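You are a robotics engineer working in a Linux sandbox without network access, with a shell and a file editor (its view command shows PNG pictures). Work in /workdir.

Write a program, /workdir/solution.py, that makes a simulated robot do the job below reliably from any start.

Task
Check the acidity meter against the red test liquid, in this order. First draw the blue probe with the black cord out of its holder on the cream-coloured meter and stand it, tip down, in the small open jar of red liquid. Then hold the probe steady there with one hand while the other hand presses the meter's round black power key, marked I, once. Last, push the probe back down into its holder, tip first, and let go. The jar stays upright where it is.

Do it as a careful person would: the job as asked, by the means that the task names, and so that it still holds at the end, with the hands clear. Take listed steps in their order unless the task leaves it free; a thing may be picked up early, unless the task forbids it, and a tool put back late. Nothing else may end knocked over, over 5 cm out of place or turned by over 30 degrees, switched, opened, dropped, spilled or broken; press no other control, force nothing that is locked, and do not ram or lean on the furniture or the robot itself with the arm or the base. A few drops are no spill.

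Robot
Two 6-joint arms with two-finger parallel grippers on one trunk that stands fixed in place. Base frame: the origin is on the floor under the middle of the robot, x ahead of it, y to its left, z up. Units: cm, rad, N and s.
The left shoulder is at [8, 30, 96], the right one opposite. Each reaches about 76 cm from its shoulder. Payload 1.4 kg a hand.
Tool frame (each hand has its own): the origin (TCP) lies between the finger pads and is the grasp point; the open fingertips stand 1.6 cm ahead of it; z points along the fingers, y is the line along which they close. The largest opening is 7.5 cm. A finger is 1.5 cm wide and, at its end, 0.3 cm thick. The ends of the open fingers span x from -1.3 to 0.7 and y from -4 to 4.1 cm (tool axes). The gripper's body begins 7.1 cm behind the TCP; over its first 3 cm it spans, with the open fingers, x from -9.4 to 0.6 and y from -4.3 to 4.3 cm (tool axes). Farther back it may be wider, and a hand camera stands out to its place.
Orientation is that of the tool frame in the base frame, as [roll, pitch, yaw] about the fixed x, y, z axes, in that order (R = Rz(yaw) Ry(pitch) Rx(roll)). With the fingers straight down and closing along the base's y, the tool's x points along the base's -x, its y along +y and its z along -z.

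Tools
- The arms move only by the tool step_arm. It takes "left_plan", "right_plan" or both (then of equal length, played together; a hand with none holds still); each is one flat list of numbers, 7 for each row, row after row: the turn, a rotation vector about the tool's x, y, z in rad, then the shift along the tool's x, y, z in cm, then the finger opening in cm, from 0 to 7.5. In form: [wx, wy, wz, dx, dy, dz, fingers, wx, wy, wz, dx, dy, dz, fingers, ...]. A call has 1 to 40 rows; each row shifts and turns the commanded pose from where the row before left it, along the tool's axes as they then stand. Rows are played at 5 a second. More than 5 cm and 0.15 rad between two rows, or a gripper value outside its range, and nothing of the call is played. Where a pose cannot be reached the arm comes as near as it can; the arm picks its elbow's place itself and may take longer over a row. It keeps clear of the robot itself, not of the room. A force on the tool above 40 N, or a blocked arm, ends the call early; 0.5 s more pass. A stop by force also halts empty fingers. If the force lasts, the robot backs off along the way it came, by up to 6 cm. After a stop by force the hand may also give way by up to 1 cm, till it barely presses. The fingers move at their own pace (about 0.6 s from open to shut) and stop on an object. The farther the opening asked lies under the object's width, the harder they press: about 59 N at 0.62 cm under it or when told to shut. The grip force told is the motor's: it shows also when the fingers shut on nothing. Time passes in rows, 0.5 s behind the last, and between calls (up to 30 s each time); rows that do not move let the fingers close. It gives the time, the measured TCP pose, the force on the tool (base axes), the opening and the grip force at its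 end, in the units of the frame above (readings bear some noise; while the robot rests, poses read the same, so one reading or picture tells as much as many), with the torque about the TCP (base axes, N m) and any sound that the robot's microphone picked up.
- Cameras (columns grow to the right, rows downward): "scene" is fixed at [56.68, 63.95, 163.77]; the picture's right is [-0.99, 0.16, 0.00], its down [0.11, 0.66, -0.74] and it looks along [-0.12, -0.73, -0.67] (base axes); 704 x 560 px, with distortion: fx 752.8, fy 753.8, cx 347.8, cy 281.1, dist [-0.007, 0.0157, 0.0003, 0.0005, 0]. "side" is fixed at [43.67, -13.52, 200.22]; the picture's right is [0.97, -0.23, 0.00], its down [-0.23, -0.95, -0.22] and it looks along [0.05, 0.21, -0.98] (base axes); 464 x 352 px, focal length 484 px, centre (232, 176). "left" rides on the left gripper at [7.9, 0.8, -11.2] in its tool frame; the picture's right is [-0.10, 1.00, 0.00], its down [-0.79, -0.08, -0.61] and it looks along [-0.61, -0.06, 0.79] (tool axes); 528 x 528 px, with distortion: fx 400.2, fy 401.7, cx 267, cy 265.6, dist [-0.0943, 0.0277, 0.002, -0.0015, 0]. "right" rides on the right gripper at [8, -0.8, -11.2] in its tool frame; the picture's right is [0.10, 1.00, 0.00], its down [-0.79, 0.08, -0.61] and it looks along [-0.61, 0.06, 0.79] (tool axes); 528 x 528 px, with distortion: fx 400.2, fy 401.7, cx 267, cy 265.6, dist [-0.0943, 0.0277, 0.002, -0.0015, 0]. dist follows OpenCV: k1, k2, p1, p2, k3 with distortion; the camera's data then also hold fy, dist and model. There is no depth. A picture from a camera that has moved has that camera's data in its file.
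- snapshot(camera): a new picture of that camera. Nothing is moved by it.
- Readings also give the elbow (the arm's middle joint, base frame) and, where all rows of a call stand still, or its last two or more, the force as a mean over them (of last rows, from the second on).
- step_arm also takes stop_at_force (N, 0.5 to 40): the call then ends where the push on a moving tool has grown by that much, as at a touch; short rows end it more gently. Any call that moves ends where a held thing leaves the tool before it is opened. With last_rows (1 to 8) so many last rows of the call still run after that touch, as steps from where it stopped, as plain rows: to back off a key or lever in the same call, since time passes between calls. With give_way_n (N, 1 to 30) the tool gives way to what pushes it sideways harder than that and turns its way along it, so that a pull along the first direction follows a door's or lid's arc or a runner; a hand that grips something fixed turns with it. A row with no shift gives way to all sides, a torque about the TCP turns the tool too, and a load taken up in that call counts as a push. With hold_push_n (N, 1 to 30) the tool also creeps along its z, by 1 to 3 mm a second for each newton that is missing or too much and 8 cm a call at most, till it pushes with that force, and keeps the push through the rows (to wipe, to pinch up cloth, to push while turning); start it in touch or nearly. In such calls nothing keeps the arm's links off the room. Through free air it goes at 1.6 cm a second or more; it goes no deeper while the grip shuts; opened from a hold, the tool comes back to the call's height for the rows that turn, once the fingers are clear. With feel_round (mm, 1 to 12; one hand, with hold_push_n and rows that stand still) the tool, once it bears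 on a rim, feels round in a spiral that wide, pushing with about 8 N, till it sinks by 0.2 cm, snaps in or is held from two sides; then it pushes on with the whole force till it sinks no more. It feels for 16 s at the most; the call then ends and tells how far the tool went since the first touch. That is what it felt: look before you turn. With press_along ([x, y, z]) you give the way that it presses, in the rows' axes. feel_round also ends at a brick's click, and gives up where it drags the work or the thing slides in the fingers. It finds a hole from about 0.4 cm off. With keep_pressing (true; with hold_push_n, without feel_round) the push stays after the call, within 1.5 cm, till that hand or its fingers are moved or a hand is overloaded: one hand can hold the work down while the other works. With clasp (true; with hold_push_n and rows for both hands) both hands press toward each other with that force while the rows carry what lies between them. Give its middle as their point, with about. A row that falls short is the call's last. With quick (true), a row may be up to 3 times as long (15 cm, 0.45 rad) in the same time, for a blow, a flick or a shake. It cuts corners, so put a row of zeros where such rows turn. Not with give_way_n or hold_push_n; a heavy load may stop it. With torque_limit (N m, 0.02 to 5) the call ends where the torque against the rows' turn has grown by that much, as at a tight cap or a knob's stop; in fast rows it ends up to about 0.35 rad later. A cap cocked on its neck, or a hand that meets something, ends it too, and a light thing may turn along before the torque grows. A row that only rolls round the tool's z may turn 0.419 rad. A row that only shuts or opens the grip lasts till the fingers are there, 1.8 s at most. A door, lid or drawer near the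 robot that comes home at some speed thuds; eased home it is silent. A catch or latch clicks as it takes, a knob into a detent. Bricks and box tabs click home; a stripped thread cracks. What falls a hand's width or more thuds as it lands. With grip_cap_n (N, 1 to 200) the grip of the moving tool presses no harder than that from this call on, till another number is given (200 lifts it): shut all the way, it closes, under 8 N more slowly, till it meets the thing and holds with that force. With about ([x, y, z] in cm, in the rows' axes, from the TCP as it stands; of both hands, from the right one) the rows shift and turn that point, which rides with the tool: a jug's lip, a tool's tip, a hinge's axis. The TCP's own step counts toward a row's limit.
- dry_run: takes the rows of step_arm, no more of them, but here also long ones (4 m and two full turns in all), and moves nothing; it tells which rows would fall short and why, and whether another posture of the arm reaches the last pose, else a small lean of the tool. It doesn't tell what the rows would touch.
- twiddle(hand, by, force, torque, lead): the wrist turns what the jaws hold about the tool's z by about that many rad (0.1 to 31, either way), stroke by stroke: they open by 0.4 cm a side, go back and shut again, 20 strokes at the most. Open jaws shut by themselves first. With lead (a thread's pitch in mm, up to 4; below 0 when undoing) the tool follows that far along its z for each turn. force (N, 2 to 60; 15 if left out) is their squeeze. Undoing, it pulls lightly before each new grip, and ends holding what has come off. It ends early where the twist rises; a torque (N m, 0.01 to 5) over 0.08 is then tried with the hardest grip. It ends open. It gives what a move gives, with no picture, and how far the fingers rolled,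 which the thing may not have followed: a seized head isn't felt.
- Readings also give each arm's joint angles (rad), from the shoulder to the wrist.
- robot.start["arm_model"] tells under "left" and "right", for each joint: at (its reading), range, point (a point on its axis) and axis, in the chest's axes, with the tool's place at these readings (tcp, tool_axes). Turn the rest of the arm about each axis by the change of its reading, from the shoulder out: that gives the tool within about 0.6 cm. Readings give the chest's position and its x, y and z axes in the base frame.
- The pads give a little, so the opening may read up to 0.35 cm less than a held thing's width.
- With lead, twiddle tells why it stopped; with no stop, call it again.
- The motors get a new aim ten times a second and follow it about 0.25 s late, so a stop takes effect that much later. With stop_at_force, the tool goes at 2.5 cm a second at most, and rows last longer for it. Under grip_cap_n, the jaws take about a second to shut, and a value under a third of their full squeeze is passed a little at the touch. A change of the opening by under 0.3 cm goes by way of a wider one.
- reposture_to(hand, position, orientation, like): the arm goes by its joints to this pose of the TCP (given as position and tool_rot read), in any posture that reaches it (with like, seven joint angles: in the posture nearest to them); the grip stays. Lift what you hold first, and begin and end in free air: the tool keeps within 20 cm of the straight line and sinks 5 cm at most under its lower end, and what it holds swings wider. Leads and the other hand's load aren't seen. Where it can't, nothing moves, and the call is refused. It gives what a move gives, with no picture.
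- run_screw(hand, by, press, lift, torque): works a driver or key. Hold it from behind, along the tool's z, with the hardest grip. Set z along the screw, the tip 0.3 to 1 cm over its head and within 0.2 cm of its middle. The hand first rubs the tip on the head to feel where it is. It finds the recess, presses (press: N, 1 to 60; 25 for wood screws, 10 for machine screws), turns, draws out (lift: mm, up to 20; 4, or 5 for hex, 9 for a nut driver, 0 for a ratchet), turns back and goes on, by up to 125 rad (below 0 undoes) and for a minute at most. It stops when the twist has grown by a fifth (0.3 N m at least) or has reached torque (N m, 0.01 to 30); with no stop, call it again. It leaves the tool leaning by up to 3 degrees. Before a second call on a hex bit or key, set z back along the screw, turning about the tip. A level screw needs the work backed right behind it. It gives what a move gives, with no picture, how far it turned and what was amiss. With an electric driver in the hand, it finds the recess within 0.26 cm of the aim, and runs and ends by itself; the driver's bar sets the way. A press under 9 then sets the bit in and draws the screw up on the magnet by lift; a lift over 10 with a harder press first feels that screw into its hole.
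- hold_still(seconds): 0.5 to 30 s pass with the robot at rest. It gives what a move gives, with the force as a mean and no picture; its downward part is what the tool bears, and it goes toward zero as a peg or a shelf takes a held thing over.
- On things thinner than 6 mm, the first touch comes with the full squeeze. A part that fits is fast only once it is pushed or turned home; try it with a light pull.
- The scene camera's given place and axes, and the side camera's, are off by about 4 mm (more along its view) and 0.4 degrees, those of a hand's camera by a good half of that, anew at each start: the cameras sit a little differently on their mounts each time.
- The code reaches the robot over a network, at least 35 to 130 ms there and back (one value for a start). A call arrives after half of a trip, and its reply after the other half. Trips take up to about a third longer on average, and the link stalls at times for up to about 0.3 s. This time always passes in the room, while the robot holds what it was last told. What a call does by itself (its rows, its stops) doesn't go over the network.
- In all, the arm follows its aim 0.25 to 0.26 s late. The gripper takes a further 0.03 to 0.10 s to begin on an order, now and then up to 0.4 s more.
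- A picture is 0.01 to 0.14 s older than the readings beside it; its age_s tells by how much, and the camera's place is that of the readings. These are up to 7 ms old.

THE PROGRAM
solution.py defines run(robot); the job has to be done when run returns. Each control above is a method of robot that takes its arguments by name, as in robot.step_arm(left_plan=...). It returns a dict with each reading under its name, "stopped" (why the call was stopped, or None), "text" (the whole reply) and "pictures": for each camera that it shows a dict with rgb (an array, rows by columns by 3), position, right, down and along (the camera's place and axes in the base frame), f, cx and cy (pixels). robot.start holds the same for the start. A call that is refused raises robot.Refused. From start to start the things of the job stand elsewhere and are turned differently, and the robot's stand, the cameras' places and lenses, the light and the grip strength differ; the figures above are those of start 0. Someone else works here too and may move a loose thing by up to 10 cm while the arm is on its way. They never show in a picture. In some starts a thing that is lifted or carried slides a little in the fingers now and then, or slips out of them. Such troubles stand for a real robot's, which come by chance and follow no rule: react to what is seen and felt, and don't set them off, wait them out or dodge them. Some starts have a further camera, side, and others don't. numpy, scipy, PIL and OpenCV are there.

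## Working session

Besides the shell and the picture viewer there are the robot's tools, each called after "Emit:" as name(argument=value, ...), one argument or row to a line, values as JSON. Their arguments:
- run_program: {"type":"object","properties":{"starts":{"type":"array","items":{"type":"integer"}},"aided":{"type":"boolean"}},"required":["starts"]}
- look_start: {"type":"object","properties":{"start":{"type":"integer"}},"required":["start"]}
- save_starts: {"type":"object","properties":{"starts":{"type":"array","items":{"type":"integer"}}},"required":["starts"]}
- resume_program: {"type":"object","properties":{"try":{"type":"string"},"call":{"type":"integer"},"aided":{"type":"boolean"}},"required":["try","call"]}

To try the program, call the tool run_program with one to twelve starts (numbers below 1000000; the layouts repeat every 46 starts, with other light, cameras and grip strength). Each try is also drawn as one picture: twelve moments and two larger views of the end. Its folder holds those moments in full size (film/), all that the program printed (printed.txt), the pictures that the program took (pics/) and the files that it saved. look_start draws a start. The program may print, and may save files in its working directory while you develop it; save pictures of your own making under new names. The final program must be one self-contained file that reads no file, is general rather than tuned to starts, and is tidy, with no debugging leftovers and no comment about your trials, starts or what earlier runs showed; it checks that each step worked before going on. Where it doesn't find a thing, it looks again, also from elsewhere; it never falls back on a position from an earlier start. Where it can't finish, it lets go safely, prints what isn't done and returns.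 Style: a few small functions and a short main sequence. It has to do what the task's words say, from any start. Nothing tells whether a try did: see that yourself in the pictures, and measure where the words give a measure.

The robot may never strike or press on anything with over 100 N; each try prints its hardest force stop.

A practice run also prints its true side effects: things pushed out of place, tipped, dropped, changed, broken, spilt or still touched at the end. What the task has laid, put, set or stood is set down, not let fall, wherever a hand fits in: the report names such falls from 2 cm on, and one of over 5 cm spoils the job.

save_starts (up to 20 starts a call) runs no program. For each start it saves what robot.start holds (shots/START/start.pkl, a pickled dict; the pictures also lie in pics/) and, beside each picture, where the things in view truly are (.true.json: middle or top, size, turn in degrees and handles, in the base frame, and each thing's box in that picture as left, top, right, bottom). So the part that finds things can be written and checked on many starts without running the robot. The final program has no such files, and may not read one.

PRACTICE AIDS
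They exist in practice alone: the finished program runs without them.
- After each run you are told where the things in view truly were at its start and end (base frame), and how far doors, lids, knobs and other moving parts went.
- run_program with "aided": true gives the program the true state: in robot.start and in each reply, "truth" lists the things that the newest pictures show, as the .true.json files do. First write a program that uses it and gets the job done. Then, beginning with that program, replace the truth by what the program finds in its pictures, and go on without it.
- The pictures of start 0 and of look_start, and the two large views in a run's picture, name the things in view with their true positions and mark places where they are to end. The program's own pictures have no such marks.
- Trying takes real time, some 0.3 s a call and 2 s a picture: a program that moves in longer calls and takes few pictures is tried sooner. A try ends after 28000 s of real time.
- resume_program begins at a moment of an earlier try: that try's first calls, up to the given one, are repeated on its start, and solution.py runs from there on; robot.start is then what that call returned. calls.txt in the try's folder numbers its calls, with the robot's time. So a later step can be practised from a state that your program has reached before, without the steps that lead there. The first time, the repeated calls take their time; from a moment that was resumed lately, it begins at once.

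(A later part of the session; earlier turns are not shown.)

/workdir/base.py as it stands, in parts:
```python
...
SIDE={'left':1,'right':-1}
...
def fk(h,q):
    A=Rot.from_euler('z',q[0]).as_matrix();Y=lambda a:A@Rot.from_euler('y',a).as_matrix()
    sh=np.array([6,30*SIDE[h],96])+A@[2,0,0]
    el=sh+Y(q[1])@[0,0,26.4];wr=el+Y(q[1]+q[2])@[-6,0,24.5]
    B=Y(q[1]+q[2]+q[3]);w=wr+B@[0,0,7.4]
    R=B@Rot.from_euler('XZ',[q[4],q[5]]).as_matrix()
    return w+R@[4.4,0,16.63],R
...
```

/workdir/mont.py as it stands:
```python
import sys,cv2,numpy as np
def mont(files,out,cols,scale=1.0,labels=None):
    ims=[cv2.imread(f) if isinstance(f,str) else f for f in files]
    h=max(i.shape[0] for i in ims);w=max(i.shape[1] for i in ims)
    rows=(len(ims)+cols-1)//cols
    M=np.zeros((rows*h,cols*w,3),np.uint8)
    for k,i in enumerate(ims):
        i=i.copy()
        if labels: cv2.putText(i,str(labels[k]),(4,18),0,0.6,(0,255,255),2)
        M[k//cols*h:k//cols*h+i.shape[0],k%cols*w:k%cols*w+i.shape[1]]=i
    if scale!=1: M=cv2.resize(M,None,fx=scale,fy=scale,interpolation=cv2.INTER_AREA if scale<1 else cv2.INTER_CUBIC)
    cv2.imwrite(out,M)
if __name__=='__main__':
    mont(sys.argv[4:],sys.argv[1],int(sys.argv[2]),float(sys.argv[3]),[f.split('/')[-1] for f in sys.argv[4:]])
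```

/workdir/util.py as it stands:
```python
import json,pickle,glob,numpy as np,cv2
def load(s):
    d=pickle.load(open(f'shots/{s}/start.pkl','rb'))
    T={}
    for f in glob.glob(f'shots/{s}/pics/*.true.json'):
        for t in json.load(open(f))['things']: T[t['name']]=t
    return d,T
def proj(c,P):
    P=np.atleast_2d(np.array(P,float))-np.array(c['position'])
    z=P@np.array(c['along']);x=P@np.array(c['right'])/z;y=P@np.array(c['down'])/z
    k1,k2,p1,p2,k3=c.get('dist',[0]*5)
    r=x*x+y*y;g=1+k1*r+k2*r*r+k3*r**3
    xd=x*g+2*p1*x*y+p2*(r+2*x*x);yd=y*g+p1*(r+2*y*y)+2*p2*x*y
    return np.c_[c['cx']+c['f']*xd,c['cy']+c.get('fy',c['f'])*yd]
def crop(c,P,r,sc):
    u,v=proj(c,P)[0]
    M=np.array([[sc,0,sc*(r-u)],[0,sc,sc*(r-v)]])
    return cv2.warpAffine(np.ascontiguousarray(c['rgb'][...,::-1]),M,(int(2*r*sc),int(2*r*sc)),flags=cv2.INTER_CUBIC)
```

View /workdir/start0/pics/000_scene.png

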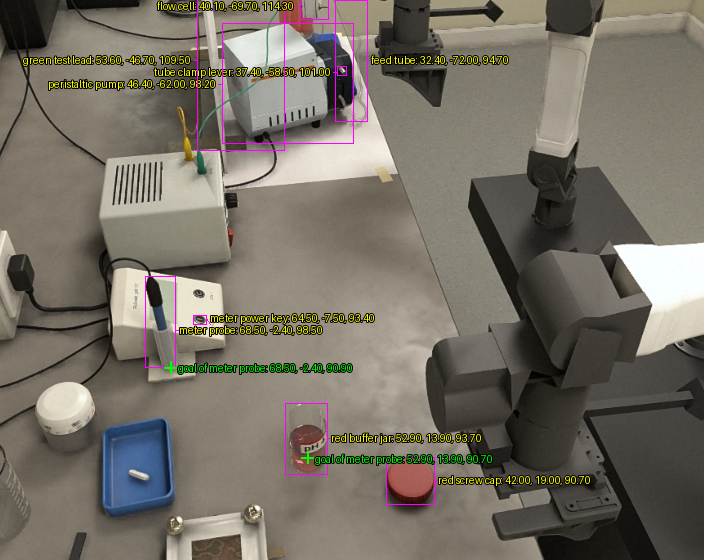

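```bash
cd /workdir; ls runs runs/008_start12 runs/008_start12/pics | head -80; cat runs/008_start12/log.txt | cut -c1-230; cat cal3.py; cat tab.py; python tab.py | head -50
```

```text
runs:
004_start0
005_start0
006_start0
006_start3
006_start31
006_start4
007_start12
008_start12

runs/008_start12:
calls.txt
film
film.png
log.pkl
log.txt
pics
printed.txt
solution.py

runs/008_start12/pics:
000_left.json
000_left.png
000_right.json
000_right.png
000_scene.json
000_scene.png
000_side.json
000_side.png
006_right.json
006_right.png
008_left.json
008_left.png
012_right.json
012_right.png
013_left.json
013_left.png
019_right.json
019_right.png
020_left.json
020_left.png
021_scene.json
021_scene.png
023_right.json
023_right.png
024_left.json
024_left.png
025_scene.json
025_scene.png
027_scene.json
027_scene.png
028_left.json
028_left.png
030_scene.json
030_scene.png
031_left.json
031_left.png
033_scene.json
033_scene.png
034_left.json
034_left.png
035_right.json
035_right.png
037_left.json
037_left.png
044_scene.json
044_scene.png
045_left.json
045_left.png
046_right.json
046_right.png
048_scene.json
048_scene.png
049_left.json
049_left.png
059_scene.json
059_scene.png
060_left.json
060_left.png
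061_right.json
every row is in reach
left cmd [ 30.  30. 116.] err [-0.2  -0.01 -0.46] rot [-0.07  1.08 -0.09] F [-0.8, -0.6, -2.7] op 7.5 dq [ 0.1 -0.   0.8  0.3  0.1  0.1] None 2.4 []
right cmd [ 30. -30. 116.] err [-0.03 -0.11 -0.31] rot [-0.17  0.91 -0.03] F [-0.6, -1.2, -1.1] op 7.5 dq [-0.2  0.3  0.2  0.3  0.1 -0.2] None 4.8 []
right cmd [ 50.5 -10.4 110. ] err [-0.2  -0.21  0.04] rot [-0.11  0.42 -0.04] F [-2.3, -2.2, -2.2] op 7.5 dq [-0.2 -0.2 -0.1  0.7 -0.1 -0. ] None 8.1 []
cal right 0.9440559440559441 [-0.63 -0.21  0.19] [ 1.99  0.51 -1.78]
left cmd [ 56.5  15.6 108. ] err [-0.34  0.36  0.15] rot [0.22 0.6  0.64] F [-6.6, 0.3, -2.7] op 7.5 dq [ 0.3 -0.6  0.3  0.8 -0.4 -0.2] None 11.8 []
cal left 0.916083916083916 [-0.15 -0.1   0.48] [ 1.83 -2.7   1.53]
right cmd [ 62.87  -4.97 103.11] err [-0.09  0.05  0.82] rot [ 0.34 -0.53 -0.13] F [-0.8, 0.0, 1.8] op 4.0 dq [ 0.1 -0.7 -0.3  0.4  0.2  0.1] None 14.1 []
right cmd [ 62.96  -5.03 102.29] err [-0.14  0.1   0.84] rot [ 0.3  -0.42 -0.19] F [-0.5, 0.3, 2.3] op 4.0 dq [ 0.2 -0.8 -0.3  0.6  0.4  0.2] None 15.3 []
right cmd [ 68.86  -2.31 103.11] err [-0.15 -0.    0.65] rot [ 0.4  -0.62 -0.13] F [-6.8, -2.4, -1.7] op 4.0 dq [ 0.1 -0.8  0.6 -0.5  0.2  0.2] None 17.8 []
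right cmd [ 69.    -2.31 102.46] err [-0.16  0.06  0.52] rot [ 0.2  -0.14 -0.14] F [-2.1, -0.8, 0.2] op 4.0 dq [ 0.1 -0.6  0.   0.3  0.3  0.2] None 19.1 []
right cmd [ 69.02  -2.37 102.6 ] err [-0.17  0.1   0.38] rot [ 0.2  -0.14 -0.14] F [-5.2, -0.9, -0.9] op 4.0 dq [ 0.2 -0.5  0.2  0.1  0.3  0.2] None 20.3 []
right cmd [ 69.03  -2.41 102.73] err [-0.16  0.11  0.26] rot [ 0.2  -0.14 -0.14] F [-3.1, -1.5, -0.3] op 4.0 dq [ 0.2 -0.4  0.4 -0.1  0.3  0.2] None 21.6 []
at [('meter probe', [68.5, -2.4, 98.5], 0), ('red buffer jar', [48.4, 2.9, 93.7], 0)]
right cmd [ 68.86  -2.31 103.11] err [-0.07 -0.   -0.11] rot [-0.35  0.18 -0.05] F [1.4, 0.8, 0.7] op 1.46 dq [ 0.1 -0.   0.   0.3  0.2 -0.2] None 23.9 []
shut [('meter probe', [68.5, -2.2, 98.5], 2), ('red buffer jar', [48.4, 2.9, 93.7], 0)]
right cmd [ 68.86  -2.31 105.11] err [-0.03 -0.07 -0.76] rot [-0.48  0.43 -0.17] F [3.6, 1.6, -1.3] op 1.46 dq [ 0.   0.1  0.9 -0.5  0.3 -0.2] None 25.8 []
lift [('meter probe', [68.5, -2.2, 99.8], 2), ('red buffer jar', [48.4, 2.9, 93.7], 0)]
right cmd [ 68.86  -2.31 108.11] err [-0.08 -0.   -0.4 ] rot [-0.37  0.16 -0.16] F [-5.1, -2.6, -1.9] op 1.46 dq [ 0.1 -0.2  1.  -0.5  0.3 -0.2] None 27.9 []
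lift [('meter probe', [68.5, -2.2, 103.2], 2), ('red buffer jar', [48.4, 2.9, 93.7], 0)]
right cmd [ 68.86  -2.31 112.61] err [-0.09 -0.08 -0.2 ] rot [-0.37  0.16 -0.16] F [-5.2, -2.1, -2.3] op 1.46 dq [ 0.  -0.8  1.7 -0.6  0.3 -0.2] None 30.5 []
lift [('meter probe', [68.4, -2.2, 107.9], 2), ('red buffer jar', [48.4, 2.9, 93.7], 0)]
left cmd [ 52.65  19.7  113.52] err [ 0.38 -0.09 -0.43] rot [0.54 0.37 0.31] F [2.4, 0.4, 0.2] op 7.5 dq [-0.3  0.9 -0.6 -0.  -0.8 -0.2] None 32.7 []
left cmd [ 42.15  17.1  107.52] err [ 0.15  0.02 -0.12] rot [-0.56  0.47  0.48] F [2.6, 0.4, 2.0] op 7.5 dq [ 0.2  0.3  0.2 -0.5  0.4 -0.7] None 35.1 []
right cmd [ 48.82   2.9  111.81] err [ 0.22 -0.16 -0.9 ] rot [-0.64  1.3  -0.49] F [3.3, 2.1, 0.6] op 1.46 dq [-0.2  0.7 -0.   0.7  0.2  0.3] None 37.3 []
right cmd [ 48.6    3.07 112.71] err [ 0.18 -0.12 -1.57] rot [-0.89  1.63 -0.22] F [1.0, -0.4, -3.0] op 1.46 dq [-0.2  0.9  1.  -0.  -0.1  0.2] None 38.6 []
right cmd [ 48.63   3.02 113.39] err [ 0.23 -0.04 -1.32] rot [-0.65  1.28 -0.15] F [1.1, 0.3, -2.8] op 1.46 dq [-0.2  0.8  0.8 -0.2 -0.1  0.2] None 39.8 []
right cmd [ 48.59   2.94 113.13] err [ 0.2   0.03 -0.87] rot [-0.55  1.13 -0.14] F [2.8, -0.2, 0.8] op 1.46 dq [-0.1  0.8 -0.1  0.4 -0.   0.2] None 41.0 []
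over [('meter probe', [48.3, 3.0, 107.8], 4), ('red buffer jar', [48.4, 2.9, 93.7], 0)]
right cmd [ 48.82   2.9  104.31] err [-0.12 -0.07  0.26] rot [-0.08  0.44 -0.22] F [0.1, -0.1, 1.0] op 1.46 dq [ 0.1 -0.4 -0.4  1.2  0.2  0.2] None 44.9 []
in [('meter probe', [48.3, 3.0, 100.2], 3), ('red buffer jar', [48.4, 2.9, 93.7], 0)]
right cmd [ 48.82   2.9  103.81] err [-0.12 -0.07  0.23] rot [-0.08  0.44 -0.34] F [-0.5, 0.0, 1.3] op 1.46 dq [ 0.1 -0.4 -0.3  1.1  0.4  0.3] None 46.5 []
right cmd [ 48.82   2.9  103.41] err [-0.1  -0.05  0.33] rot [-0.    0.35 -0.33] F [-0.6, 0.6, 2.2] op 1.46 dq [ 0.1 -0.5 -0.4  1.1  0.4  0.3] None 47.7 []
right cmd [ 48.82   2.9  103.01] err [-0.09 -0.03  0.26] rot [-0.08  0.44 -0.22] F [-0.5, 0.0, 1.7] op 1.46 dq [ 0.1 -0.4 -0.5  1.2  0.3  0.3] None 49.0 []
right cmd [ 48.82   2.9  102.61] err [-0.1  -0.07  0.25] rot [-0.09  0.42 -0.33] F [0.0, 0.1, 1.9] op 1.46 dq [ 0.1 -0.5 -0.4  1.2  0.4  0.3] None 50.2 []
right cmd [ 48.82   2.9  102.21] err [-0.1  -0.07  0.23] rot [-0.09  0.42 -0.33] F [-0.4, 0.4, 1.7] op 1.46 dq [ 0.1 -0.4 -0.3  1.1  0.4  0.3] None 51.5 []
right cmd [ 48.82   2.9  101.81] err [-0.07 -0.01  0.31] rot [-0.02  0.33 -0.22] F [0.0, 0.6, 1.9] op 1.46 dq [ 0.1 -0.4 -0.5  1.1  0.3  0.2] None 52.7 []
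right cmd [ 48.82   2.9  101.41] err [ 0.04 -0.    0.69] rot [ 0.39 -0.28 -0.3 ] F [-0.5, -0.1, 2.5] op 1.46 dq [ 0.  -0.6 -0.5  0.6  0.3  0.2] None 54.0 []
right cmd [ 48.82   2.9  101.01] err [0.1  0.03 1.08] rot [ 0.78 -0.82 -0.22] F [-1.6, -0.7, 2.6] op 1.46 dq [-0.  -0.8 -0.6  0.2  0.2  0.2] None 55.2 []
down [('meter probe', [48.5, 3.2, 97.9], 1), ('red buffer jar', [48.4, 2.9, 93.7], 0)]
right cmd [ 48.82   2.9  102.31] err [-0.13 -0.09 -0.78] rot [-0.38  0.7  -0.23] F [-1.0, 0.1, -2.9] op 3.95 dq [ 0.1  0.3  0.8 -0.3  0.3  0.1] None 58.7 []
free [('meter probe', [49.6, 3.5, 97.6], 20), ('red buffer jar', [48.4, 2.9, 93.7], 0)]
right cmd [ 44.18  -1.73 102.81] err [ 0.12  0.24 -0.09] rot [ 0.16  0.37 -0.23] F [2.3, 3.0, 0.0] op 3.95 dq [ 0.3  0.6 -0.5  0.   0.4  0.5] None 62.2 []
free [('meter probe', [49.6, 3.5, 97.6], 20), ('red buffer jar', [48.4, 2.9, 93.7], 0)]
from vis import *;from base import *
M2,L=pickle.load(open('cal.pkl','rb'))
G={}
for l in L: G.setdefault((l['f'],l['cam']),[]).append(l)
for (f,h),ls in G.items():
    if len(ls)<4 or '005' in f: continue
    D=[]
    for l in ls:
        tcp=np.array(l['read'][h+'_position']);Rr=Rot.from_euler('xyz',l['read'][h+'_tool_rot']).as_matrix();R=Rot.from_rotvec(l['x'][:3]).as_matrix()
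        D.append((ik(h,tcp,Rr),l['p0']+l['x'][3:]+R@(tcp-l['p0']),R@Rr))
    def res(x,mode):
        r=[]
        for q,p,R in D:
            a,B=fk(h,q+x[:6]*(mode>0))
            if mode==0: a=a+x[6:9];B=Rot.from_rotvec(x[9:12]).as_matrix()@B
            if mode==2: a=a+B@x[6:9];B=B@Rot.from_rotvec(x[9:12]).as_matrix()
            r+=[*(a-p),*(Rot.from_matrix(B@R.T).as_rotvec()*20)]
        return np.r_[r,x[:6]*2,x[6:9]*(.5 if mode else .01),x[9:]*(15 if mode else .01)]
    for mode in(0,1,2):
        s=least_squares(res,np.zeros(12),args=(mode,));r=s.fun[:-12].reshape(-1,6)
        print(f[9:16],h[0],mode,'pos',r[:,:3].std(0),'rot',np.degrees(r[:,3:].std(0)/20),'off',np.degrees(s.x[:6]).round(1),s.x[6:9].round(1),np.degrees(s.x[9:]).round(1))
import json,pickle,glob,numpy as np
for s in range(60):
    d=pickle.load(open(f'shots/{s}/start.pkl','rb'))
    T={}
    for f in glob.glob(f'shots/{s}/pics/*.true.json'):
        for t in json.load(open(f))['things']: T[t['name']]=t
    g=lambda n,k='centre': T[n][k] if n in T else None
    print(s,'P',g('meter probe'),g('meter probe','yaw'),g('meter probe','tilt'),'J',g('red buffer jar'),'K',g('meter power key'),g('meter power key','axis'),'cap',g('red screw cap'),'side' in d['pictures'], 'cam',d['pictures']['scene']['position'],d['pictures']['scene']['f'],d['pictures']['scene']['rgb'].shape[:2],'L',d['left_position'],'R',d['right_position'],d['chest position'])
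0 P [68.5, -2.4, 98.5] -90.0 0 J [52.9, 13.9, 93.7] K [64.5, -7.5, 93.4] [0.37, 0.0, -0.93] cap [42.0, 19.0, 90.7] True cam [ 56.68  63.95 163.77] 752.8 (560, 704) L [30.6, 30.25, 103.3] R [23.78, -46.24, 103.44] [0.01, 0.01, 96.0]
1 P [68.5, 7.6, 98.5] -90.0 0 J [48.7, 22.3, 93.7] K [64.5, 2.5, 93.4] [0.37, 0.0, -0.93] cap [42.0, 29.0, 90.7] True cam [ 49.95  64.31 164.05] 752.8 (560, 704) L [30.5, 30.26, 103.32] R [23.85, -46.14, 103.44] [0.01, 0.01, 96.0]
2 P [68.5, -12.4, 98.5] -90.0 0 J [46.8, -10.6, 93.7] K [64.5, -17.5, 93.4] [0.37, 0.0, -0.93] cap [42.0, 9.0, 90.7] True cam [  9.14 -67.75 166.33] 605.0 (560, 704) L [30.31, 30.02, 103.26] R [23.66, -46.3, 103.43] [-0.0, 0.01, 95.99]
3 P [78.5, -2.4, 98.5] -90.0 0 J [44.4, 5.5, 93.7] K [74.5, -7.5, 93.4] [0.37, 0.0, -0.93] cap [52.0, 19.0, 90.7] True cam [ 16.96 -49.63 171.8 ] 585.0 (560, 704) L [30.81, 29.98, 88.43] R [30.57, -29.86, 88.41] [0.01, 0.03, 96.02]
4 P [73.5, -7.4, 98.5] -90.0 0 J [60.6, -1.9, 93.7] K [69.5, -12.5, 93.4] [0.37, 0.0, -0.93] cap [47.0, 14.0, 90.7] True cam [ 59.15  69.06 162.79] 752.8 (560, 704) L [30.7, 30.07, 88.42] R [30.46, -30.21, 88.44] [0.01, 0.0, 96.02]
5 P [78.5, -2.4, 98.5] -90.0 0 J [45.4, -2.0, 93.7] K [74.5, -7.5, 93.4] [0.37, 0.0, -0.93] cap [52.0, 19.0, 90.7] True cam [ 20.81  63.31 160.36] 584.4 (560, 704) L [30.59, 29.8, 88.45] R [30.57, -30.01, 88.44] [0.03, -0.01, 95.99]
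6 P [68.5, -12.4, 98.5] -90.0 0 J [49.9, 8.8, 93.7] K [64.5, -17.5, 93.4] [0.37, 0.0, -0.93] cap [42.0, 9.0, 90.7] True cam [ 11.29 -73.38 161.21] 542.5 (560, 704) L [30.53, 29.85, 103.31] R [23.64, -46.28, 103.46] [0.0, 0.01, 96.0]
7 P [78.5, -2.4, 98.5] -90.0 0 J [49.3, 6.2, 93.7] K [74.5, -7.5, 93.4] [0.37, 0.0, -0.93] cap [52.0, 19.0, 90.7] True cam [ 72.6  -51.73 176.94] 752.8 (560, 704) L [30.17, 30.02, 88.88] R [30.65, -30.18, 88.45] [0.01, 0.01, 96.0]
8 P [73.5, 2.6, 98.5] -90.0 0 J [43.5, 1.9, 93.7] K [69.5, -2.5, 93.4] [0.37, 0.0, -0.93] cap [47.0, 24.0, 90.7] True cam [ 62.2   69.98 154.66] 752.8 (560, 704) L [30.23, 29.81, 89.15] R [30.55, -30.23, 88.45] [-0.01, 0.0, 96.0]
9 P [73.5, -7.4, 98.5] -90.0 0 J [57.5, 2.2, 93.7] K [69.5, -12.5, 93.4] [0.37, 0.0, -0.93] cap [47.0, 14.0, 90.7] True cam [  3.63  55.83 155.98] 558.5 (560, 704) L [30.61, 30.02, 88.63] R [31.03, -29.78, 88.66] [-0.0, 0.01, 95.99]
10 P [68.5, -7.4, 98.5] -90.0 0 J [49.8, -0.2, 93.7] K [64.5, -12.5, 93.4] [0.37, 0.0, -0.93] cap [42.0, 14.0, 90.7] True cam [  4.6   45.73 169.61] 620.8 (560, 704) L [30.82, 30.2, 103.33] R [23.65, -46.32, 103.46] [-0.0, 0.02, 96.0]
11 P [73.5, -7.4, 98.5] -90.0 0 J [60.1, -2.9, 93.7] K [69.5, -12.5, 93.4] [0.37, 0.0, -0.93] cap [47.0, 14.0, 90.7] True cam [ 19.23 -62.23 161.64] 570.3 (560, 704) L [30.7, 30.01, 88.53] R [30.66, -30.27, 88.46] [-0.0, -0.02, 96.0]
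12 P [68.5, -2.4, 98.5] -90.0 0 J [48.4, 2.9, 93.7] K [64.5, -7.5, 93.4] [0.37, 0.0, -0.93] cap [42.0, 19.0, 90.7] True cam [ -2.9  -64.57 160.62] 558.8 (560, 704) L [30.49, 30.0, 103.29] R [23.7, -46.24, 103.4] [0.01, 0.0, 95.99]
13 P [68.5, 7.6, 98.5] -90.0 0 J [37.4, 21.4, 93.7] K [64.5, 2.5, 93.4] [0.37, 0.0, -0.93] cap [42.0, 29.0, 90.7] True cam [ 65.31  51.52 177.88] 712.6 (560, 704) L [29.29, 37.57, 103.4] R [23.64, -46.28, 103.5] [-0.01, -0.01, 96.0]
14 P [68.5, -2.4, 98.5] -90.0 0 J [53.9, -5.7, 93.7] K [64.5, -7.5, 93.4] [0.37, 0.0, -0.93] cap [42.0, 19.0, 90.7] True cam [ 14.44  44.41 176.26] 624.2 (560, 704) L [30.66, 30.1, 103.33] R [23.68, -46.33, 103.49] [-0.01, 0.0, 96.01]
15 P [68.5, -12.4, 98.5] -90.0 0 J [40.0, -13.8, 93.7] K [64.5, -17.5, 93.4] [0.37, 0.0, -0.93] cap [42.0, 9.0, 90.7] True cam [  9.72 -65.55 168.59] 607.0 (560, 704) L [30.57, 30.25, 103.19] R [23.65, -46.33, 103.45] [-0.01, -0.01, 95.99]
16 P [73.5, -7.4, 98.5] -90.0 0 J [42.7, -8.9, 93.7] K [69.5, -12.5, 93.4] [0.37, 0.0, -0.93] cap [47.0, 14.0, 90.7] True cam [ 69.16 -57.15 167.7 ] 745.9 (560, 704) L [30.6, 30.23, 88.42] R [30.56, -30.05, 88.41] [0.01, -0.01, 96.0]
17 P [73.5, -2.4, 98.5] -90.0 0 J [54.4, 3.5, 93.7] K [69.5, -7.5, 93.4] [0.37, 0.0, -0.93] cap [47.0, 19.0, 90.7] True cam [ 22.87  54.2  171.63] 592.2 (560, 704) L [30.73, 30.2, 88.67] R [30.92, -30.27, 88.6] [-0.01, 0.0, 96.0]
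18 P [68.5, -12.4, 98.5] -90.0 0 J [45.6, -16.8, 93.7] K [64.5, -17.5, 93.4] [0.37, 0.0, -0.93] cap [42.0, 9.0, 90.7] True cam [ 66.8   40.11 182.31] 752.8 (560, 704) L [30.62, 30.0, 103.36] R [24.07, -46.38, 103.42] [-0.01, 0.02, 96.0]
19 P [68.5, 7.6, 98.5] -90.0 0 J [54.7, 15.1, 93.7] K [64.5, 2.5, 93.4] [0.37, 0.0, -0.93] cap [42.0, 29.0, 90.7] True cam [ -2.63  49.77 210.25] 752.8 (560, 704) L [30.6, 30.23, 103.26] R [23.8, -46.09, 103.36] [-0.0, 0.01, 96.01]
20 P [68.5, -2.4, 98.5] -90.0 0 J [43.9, -3.7, 93.7] K [64.5, -7.5, 93.4] [0.37, 0.0, -0.93] cap [42.0, 19.0, 90.7] True cam [ -7.07 -52.21 167.18] 752.8 (560, 704) L [30.67, 30.25, 103.3] R [23.83, -46.17, 103.44] [0.0, -0.01, 96.0]
21 P [68.5, -2.4, 98.5] -90.0 0 J [54.0, 6.4, 93.7] K [64.5, -7.5, 93.4] [0.37, 0.0, -0.93] cap [42.0, 19.0, 90.7] True cam [ 10.59 -61.82 173.16] 514.6 (560, 704) L [30.65, 30.23, 103.24] R [23.69, -46.31, 103.44] [0.0, -0.0, 95.98]
22 P [73.5, -2.4, 98.5] -90.0 0 J [44.3, 5.5, 93.7] K [69.5, -7.5, 93.4] [0.37, 0.0, -0.93] cap [47.0, 19.0, 90.7] True cam [ 35.68 -48.27 178.58] 737.1 (560, 704) L [30.68, 30.26, 88.55] R [30.73, -29.85, 88.44] [0.01, -0.0, 96.01]
23 P [73.5, -7.4, 98.5] -90.0 0 J [44.2, 5.1, 93.7] K [69.5, -12.5, 93.4] [0.37, 0.0, -0.93] cap [47.0, 14.0, 90.7] True cam [ 44.3   54.29 174.7 ] 739.4 (560, 704) L [30.57, 29.81, 88.5] R [30.63, -30.25, 88.45] [0.0, -0.01, 96.0]
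24 P [68.5, 7.6, 98.5] -90.0 0 J [38.7, 14.9, 93.7] K [64.5, 2.5, 93.4] [0.37, 0.0, -0.93] cap [42.0, 29.0, 90.7] True cam [ -2.83  32.31 174.63] 714.8 (560, 704) L [30.63, 30.03, 103.32] R [23.63, -46.24, 103.45] [0.01, 0.0, 96.0]
25 P [73.5, -7.4, 98.5] -90.0 0 J [51.3, -11.5, 93.7] K [69.5, -12.5, 93.4] [0.37, 0.0, -0.93] cap [47.0, 14.0, 90.7] True cam [ 62.65  49.77 179.32] 752.8 (560, 704) L [30.6, 29.99, 88.54] R [30.55, -30.16, 88.44] [-0.01, 0.01, 96.01]
26 P [73.5, -2.4, 98.5] -90.0 0 J [57.1, 15.3, 93.7] K [69.5, -7.5, 93.4] [0.37, 0.0, -0.93] cap [47.0, 19.0, 90.7] True cam [ 28.49 -57.48 171.56] 752.8 (560, 704) L [30.58, 30.0, 88.7] R [30.42, -30.26, 88.45] [0.0, -0.01, 95.98]
27 P [78.5, -2.4, 98.5] -90.0 0 J [44.6, 12.9, 93.7] K [74.5, -7.5, 93.4] [0.37, 0.0, -0.93] cap [52.0, 19.0, 90.7] True cam [  5.15 -50.96 163.08] 547.6 (560, 704) L [30.6, 29.82, 88.52] R [30.53, -30.05, 88.43] [0.0, -0.02, 95.99]
28 P [68.5, 7.6, 98.5] -90.0 0 J [45.0, 0.3, 93.7] K [64.5, 2.5, 93.4] [0.37, 0.0, -0.93] cap [42.0, 29.0, 90.7] True cam [ 60.26  68.4  153.49] 752.8 (560, 704) L [30.6, 29.9, 103.32] R [23.78, -46.14, 103.43] [0.01, -0.0, 95.99]
29 P [73.5, -7.4, 98.5] -90.0 0 J [40.7, -6.4, 93.7] K [69.5, -12.5, 93.4] [0.37, 0.0, -0.93] cap [47.0, 14.0, 90.7] True cam [  3.21 -54.2  158.8 ] 599.9 (560, 704) L [30.56, 29.99, 88.44] R [30.31, -30.04, 88.47] [-0.0, -0.0, 96.01]
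30 P [68.5, -12.4, 98.5] -90.0 0 J [49.5, 4.2, 93.7] K [64.5, -17.5, 93.4] [0.37, 0.0, -0.93] cap [42.0, 9.0, 90.7] True cam [  4.77  48.81 166.73] 605.8 (560, 704) L [30.55, 30.23, 103.32] R [23.69, -46.35, 103.44] [-0.0, 0.0, 96.0]
31 P [68.5, -12.4, 98.5] -90.0 0 J [55.5, 4.3, 93.7] K [64.5, -17.5, 93.4] [0.37, 0.0, -0.93] cap [42.0, 9.0, 90.7] True cam [ 30.18 -64.35 178.16] 752.8 (560, 704) L [30.55, 30.07, 103.29] R [23.84, -46.2, 103.44] [-0.02, -0.01, 96.0]
32 P [68.5, 7.6, 98.5] -90.0 0 J [43.9, 11.0, 93.7] K [64.5, 2.5, 93.4] [0.37, 0.0, -0.93] cap [42.0, 29.0, 90.7] True cam [  4.2   33.2  178.34] 726.4 (560, 704) L [30.58, 29.99, 103.12] R [23.75, -46.23, 103.4] [0.0, -0.0, 96.01]
33 P [68.5, 2.6, 98.5] -90.0 0 J [55.8, 15.3, 93.7] K [64.5, -2.5, 93.4] [0.37, 0.0, -0.93] cap [42.0, 24.0, 90.7] True cam [ 62.93  58.78 168.01] 752.8 (560, 704) L [30.64, 29.75, 103.29] R [23.84, -46.11, 103.41] [-0.01, -0.01, 96.0]
34 P [68.5, -2.4, 98.5] -90.0 0 J [54.3, -5.7, 93.7] K [64.5, -7.5, 93.4] [0.37, 0.0, -0.93] cap [42.0, 19.0, 90.7] True cam [  8.89  45.05 173.23] 635.9 (560, 704) L [30.49, 29.76, 103.31] R [23.56, -46.01, 103.39] [-0.01, -0.01, 96.01]
35 P [73.5, -7.4, 98.5] -90.0 0 J [58.6, -7.8, 93.7] K [69.5, -12.5, 93.4] [0.37, 0.0, -0.93] cap [47.0, 14.0, 90.7] True cam [ 55.99  61.88 171.45] 752.8 (560, 704) L [30.62, 30.14, 88.49] R [30.65, -29.79, 88.43] [-0.01, -0.02, 96.02]
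36 P [68.5, -2.4, 98.5] -90.0 0 J [42.8, 10.4, 93.7] K [64.5, -7.5, 93.4] [0.37, 0.0, -0.93] cap [42.0, 19.0, 90.7] True cam [  6.4  -44.6  182.94] 499.0 (560, 704) L [30.3, 30.17, 103.28] R [23.62, -46.25, 103.43] [0.01, 0.0, 95.98]
37 P [68.5, -2.4, 98.5] -90.0 0 J [45.7, 3.1, 93.7] K [64.5, -7.5, 93.4] [0.37, 0.0, -0.93] cap [42.0, 19.0, 90.7] True cam [  4.96 -56.84 173.36] 538.2 (560, 704) L [30.57, 29.98, 103.24] R [23.81, -46.17, 103.39] [0.02, -0.01, 95.99]
38 P [68.5, 7.6, 98.5] -90.0 0 J [48.0, 7.1, 93.7] K [64.5, 2.5, 93.4] [0.37, 0.0, -0.93] cap [42.0, 29.0, 90.7] True cam [ 44.93  53.49 176.26] 752.8 (560, 704) L [30.56, 30.15, 103.27] R [23.78, -46.13, 103.38] [-0.0, 0.0, 96.0]
39 P [68.5, -2.4, 98.5] -90.0 0 J [47.3, 3.0, 93.7] K [64.5, -7.5, 93.4] [0.37, 0.0, -0.93] cap [42.0, 19.0, 90.7] True cam [ 55.66  44.13 182.68] 752.8 (560, 704) L [30.61, 29.77, 103.29] R [23.82, -46.12, 103.4] [-0.0, -0.0, 96.0]
40 P [73.5, -7.4, 98.5] -90.0 0 J [40.1, -6.5, 93.7] K [69.5, -12.5, 93.4] [0.37, 0.0, -0.93] cap [47.0, 14.0, 90.7] True cam [  5.07  54.82 159.52] 554.7 (560, 704) L [30.56, 30.02, 88.46] R [30.82, -30.03, 88.46] [-0.01, 0.01, 96.01]
41 P [68.5, -22.4, 98.5] -90.0 0 J [50.0, -10.7, 93.7] K [64.5, -27.5, 93.4] [0.37, 0.0, -0.93] cap [42.0, -1.0, 90.7] True cam [ 29.51 -72.8  170.63] 752.8 (560, 704) L [30.53, 29.88, 103.32] R [23.8, -46.16, 103.43] [-0.0, 0.01, 96.01]
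42 P [73.5, -7.4, 98.5] -90.0 0 J [58.9, 7.3, 93.7] K [69.5, -12.5, 93.4] [0.37, 0.0, -0.93] cap [47.0, 14.0, 90.7] True cam [ 28.85 -53.17 174.87] 752.8 (560, 704) L [30.59, 29.95, 88.48] R [30.57, -29.78, 88.43] [0.01, -0.01, 96.0]
43 P [68.5, -12.4, 98.5] -90.0 0 J [54.2, 4.8, 93.7] K [64.5, -17.5, 93.4] [0.37, 0.0, -0.93] cap [42.0, 9.0, 90.7] True cam [ 62.49 -65.65 177.71] 752.8 (560, 704) L [30.54, 30.3, 103.33] R [23.75, -46.31, 103.47] [0.01, -0.01, 95.99]
44 P [68.5, 7.6, 98.5] -90.0 0 J [47.8, 7.3, 93.7] K [64.5, 2.5, 93.4] [0.37, 0.0, -0.93] cap [42.0, 29.0, 90.7] True cam [ 68.59  51.92 173.73] 752.8 (560, 704) L [30.31, 30.08, 103.39] R [23.62, -46.29, 103.47] [0.02, 0.0, 96.0]
45 P [73.5, -7.4, 98.5] -90.0 0 J [50.5, 4.4, 93.7] K [69.5, -12.5, 93.4] [0.37, 0.0, -0.93] cap [47.0, 14.0, 90.7] True cam [  5.67  51.46 162.57] 552.1 (560, 704) L [30.83, 29.8, 88.54] R [30.63, -29.82, 88.43] [0.0, 0.0, 96.0]
46 P [68.5, -2.4, 98.5] -90.0 0 J [52.9, 13.9, 93.7] K [64.5, -7.5, 93.4] [0.37, 0.0, -0.93] cap [42.0, 19.0, 90.7] True cam [ 12.52 -49.69 182.2 ] 752.8 (560, 704) L [30.6, 29.97, 103.29] R [23.75, -46.2, 103.46] [0.01, 0.01, 95.98]
47 P [68.5, 7.6, 98.5] -90.0 0 J [48.7, 22.3, 93.7] K [64.5, 2.5, 93.4] [0.37, 0.0, -0.93] cap [42.0, 29.0, 90.7] True cam [ 14.47 -62.2  174.65] 752.8 (560, 704) L [30.37, 29.76, 103.24] R [23.68, -46.39, 103.47] [-0.0, 0.01, 96.0]
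48 P [68.5, -12.4, 98.5] -90.0 0 J [46.8, -10.6, 93.7] K [64.5, -17.5, 93.4] [0.37, 0.0, -0.93] cap [42.0, 9.0, 90.7] True cam [ 50.58  47.2  180.58] 752.8 (560, 704) L [30.32, 29.77, 103.24] R [23.64, -46.28, 103.47] [0.01, -0.02, 96.0]
49 P [78.5, -2.4, 98.5] -90.0 0 J [44.4, 5.5, 93.7] K [74.5, -7.5, 93.4] [0.37, 0.0, -0.93] cap [52.0, 19.0, 90.7] True cam [ 14.74  79.79 193.63] 752.8 (560, 704) L [30.8, 29.79, 88.53] R [30.62, -30.0, 88.42] [0.01, -0.0, 96.02]
```

```bash
cd /workdir; ls runs/008_start12/pics/*.png | xargs -n1 basename | tr '\n' ' '; cd runs/008_start12/pics; python ../../../mont.py /workdir/m.png 4 0.8 006_right.png 008_left.png 019_right.png 020_left.png 034_left.png 035_right.png 045_left.png 046_right.png 060_left.png 061_right.png $(ls *_left.png | tail -2)
```

```text
000_left.png 000_right.png 000_scene.png 000_side.png 006_right.png 008_left.png 012_right.png 013_left.png 019_right.png 020_left.png 021_scene.png 023_right.png 024_left.png 025_scene.png 027_scene.png 028_left.png 030_scene.png 031_left.png 033_scene.png 034_left.png 035_right.png 037_left.png 044_scene.png 045_left.png 046_right.png 048_scene.png 049_left.png 059_scene.png 060_left.png 061_right.png 062_side.png 064_scene.png 065_left.png 067_scene.png 068_left.png 
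```

View /workdir/m.png

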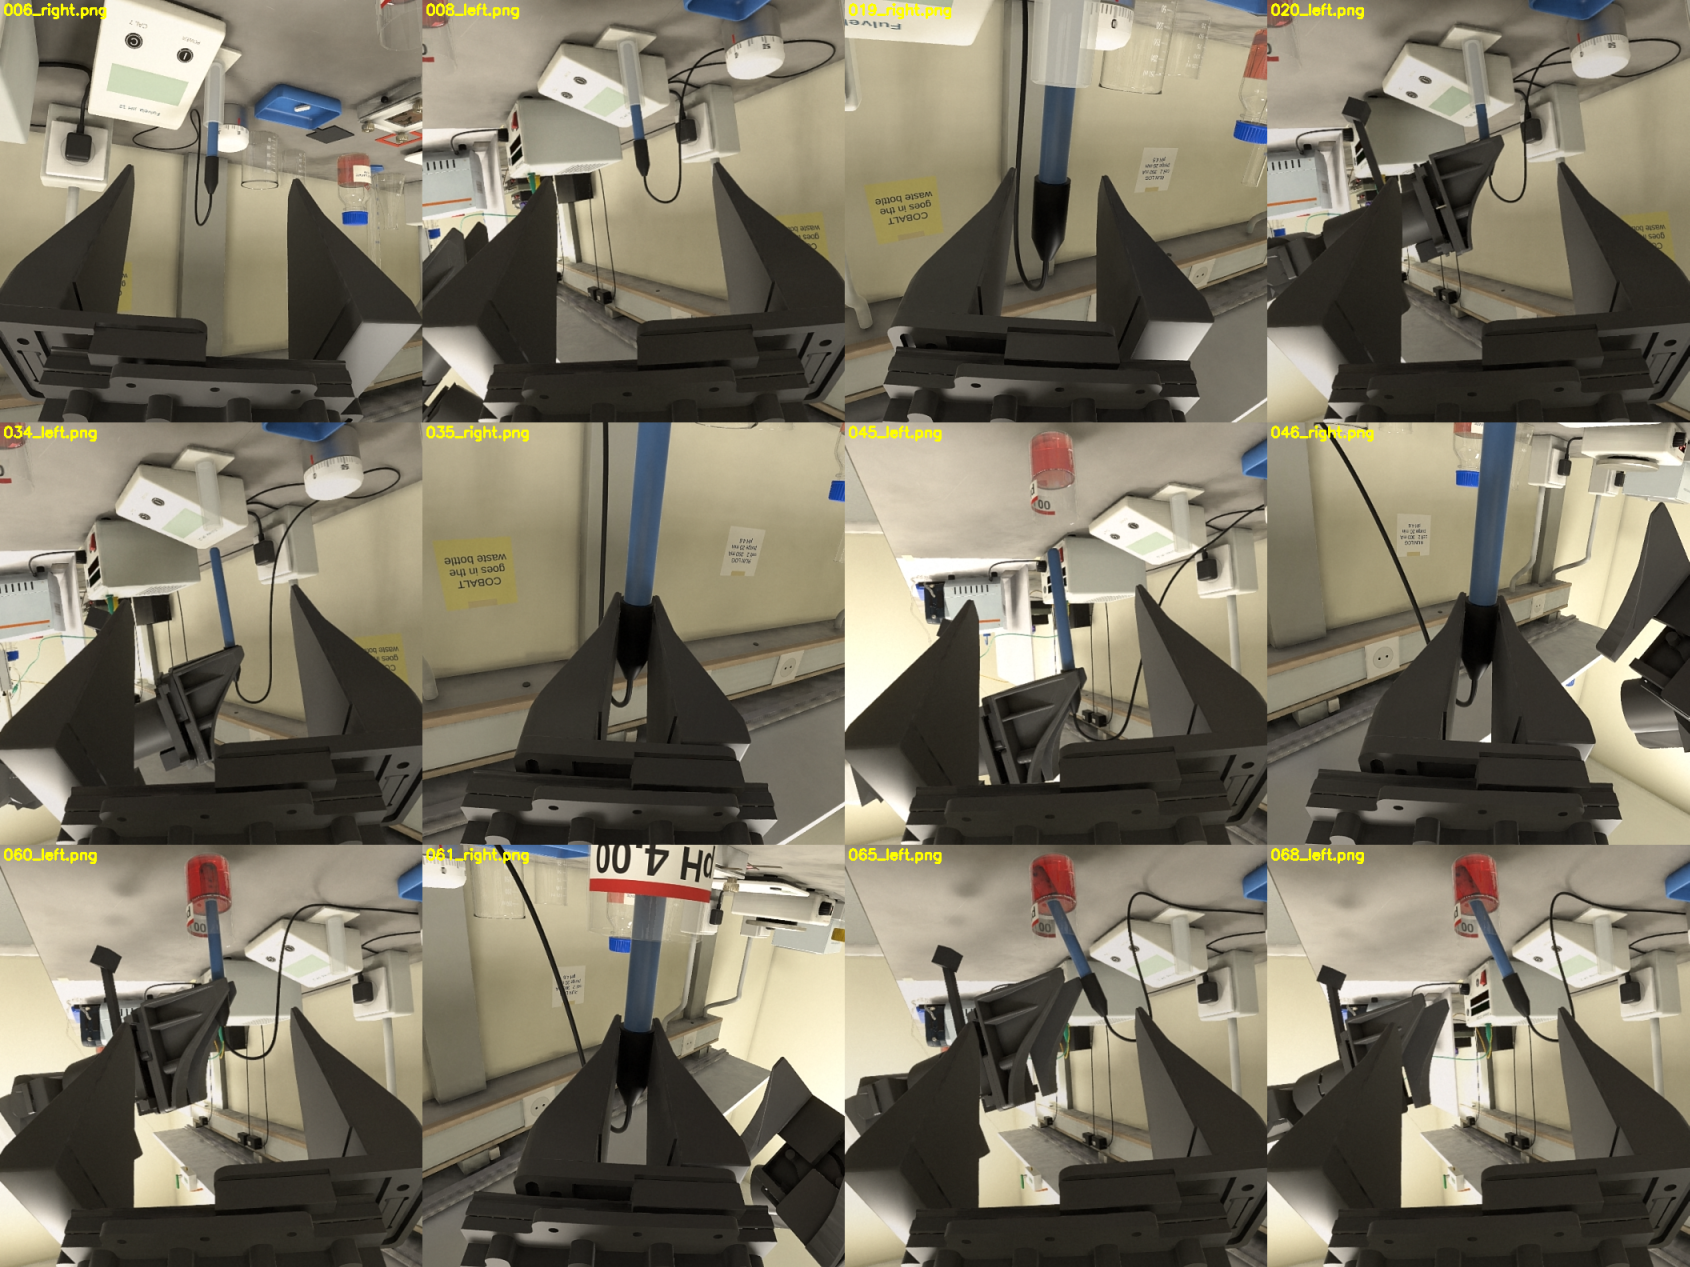

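```bash
cd /workdir; cat > t1.py <<'E'
from util import *;from mont import mont;from base import *
ims=[];lab=[]
for s in range(0,60,2):
    d,T=load(s)
    for c in('scene','side'):
        ims.append(crop(d['pictures'][c],T['red buffer jar']['centre'],45 if c=='scene' else 30,1.8 if c=='scene' else 2.7));lab.append(s)
mont(ims,'m.png',10,1,lab)
L=pickle.load(open('runs/008_start12/log.pkl','rb'))
for l in L[::5]:
    r=l['read']
    for h in SIDE:
        p,R=fk(h,np.array(r[h+'_joint angles']));print(h,p-r[h+'_position'],np.degrees(Rot.from_matrix(R@Rot.from_euler('xyz',r[h+'_tool_rot']).as_matrix().T).as_rotvec()),r['chest position'])
print(r.keys(),l['pic'].keys())
E
python t1.py; grep -h dq runs/006*/log.txt | sed 's/.*dq//' | cut -c1-36 | paste - - - - | head -30; sed -n 1,12p runs/008_start12/calls.txt | cut -c1-300
```

```text
left [-28.87 -15.94  34.17] [  67.59 -120.01 -100.14] [0.01, 0.0, 95.99]
right [ -8.03 -15.24  38.75] [ 98.3  -46.76 -71.98] [0.01, 0.0, 95.99]
left [-5.38  7.21 33.45] [  3.88 -65.03  -7.89] [0.01, 0.0, 95.99]
right [-13.31   0.53  25.2 ] [ 76.69  45.27 -20.5 ] [0.01, 0.0, 95.99]
left [-5.36  7.26 33.48] [  4.07 -65.02  -7.83] [0.01, 0.0, 95.99]
right [-11.84  -0.25  25.17] [ 79.83  38.47 -21.81] [0.01, 0.0, 95.99]
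left [-5.37  7.28 33.47] [  4.   -65.03  -7.73] [0.01, 0.0, 95.99]
right [-4.42 -4.52 23.34] [ 96.61   6.07 -21.2 ] [0.01, 0.0, 95.99]
left [-15.58   2.16  35.99] [ -7.78 -55.84  -0.8 ] [0.01, 0.0, 95.99]
right [-21.18 -13.63  28.77] [ 61.15  48.37 -30.12] [0.01, 0.0, 95.99]
left [-15.55   2.19  35.98] [ -7.76 -55.73  -0.73] [0.01, 0.0, 95.99]
right [-28.71  -9.88  31.47] [ 37.84  83.07 -23.37] [0.01, 0.0, 95.99]
left [-15.64   2.2   36.01] [ -7.75 -55.84  -0.75] [0.01, 0.0, 95.99]
right [-32.91 -12.67  30.89] [ 39.16  78.13 -26.18] [0.01, 0.0, 95.99]
dict_keys(['stopped', 'time_s', 'left_position', 'left_tool_rot', 'left_contact_force', 'left_mean force', 'left_ft_torque', 'left_opening', 'left_finger_force', 'left_joint angles', 'left_elbow', 'right_position', 'right_tool_rot', 'right_contact_force', 'right_mean force', 'right_ft_torque', 'right_opening', 'right_finger_force', 'right_joint angles', 'right_elbow', "right joints allow a turn about the tool's z of", 'chest position', 'chest axes', 'truth']) dict_keys(['position', 'right', 'down', 'along', 'f', 'cx', 'cy', 'fy', 'dist', 'model', 'age_s', 'rgb'])
1 0.1 s dry_run
2 2.4 s step_arm
3 4.8 s step_arm
4 8.1 s step_arm
5 8.2 s snapshot
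6 11.8 s step_arm
7 11.9 s snapshot
8 14.1 s step_arm
9 15.3 s step_arm
10 15.4 s snapshot
11 15.6 s snapshot
12 17.8 s step_armgrep: runs/006*/log.txt: No such file or directory
```

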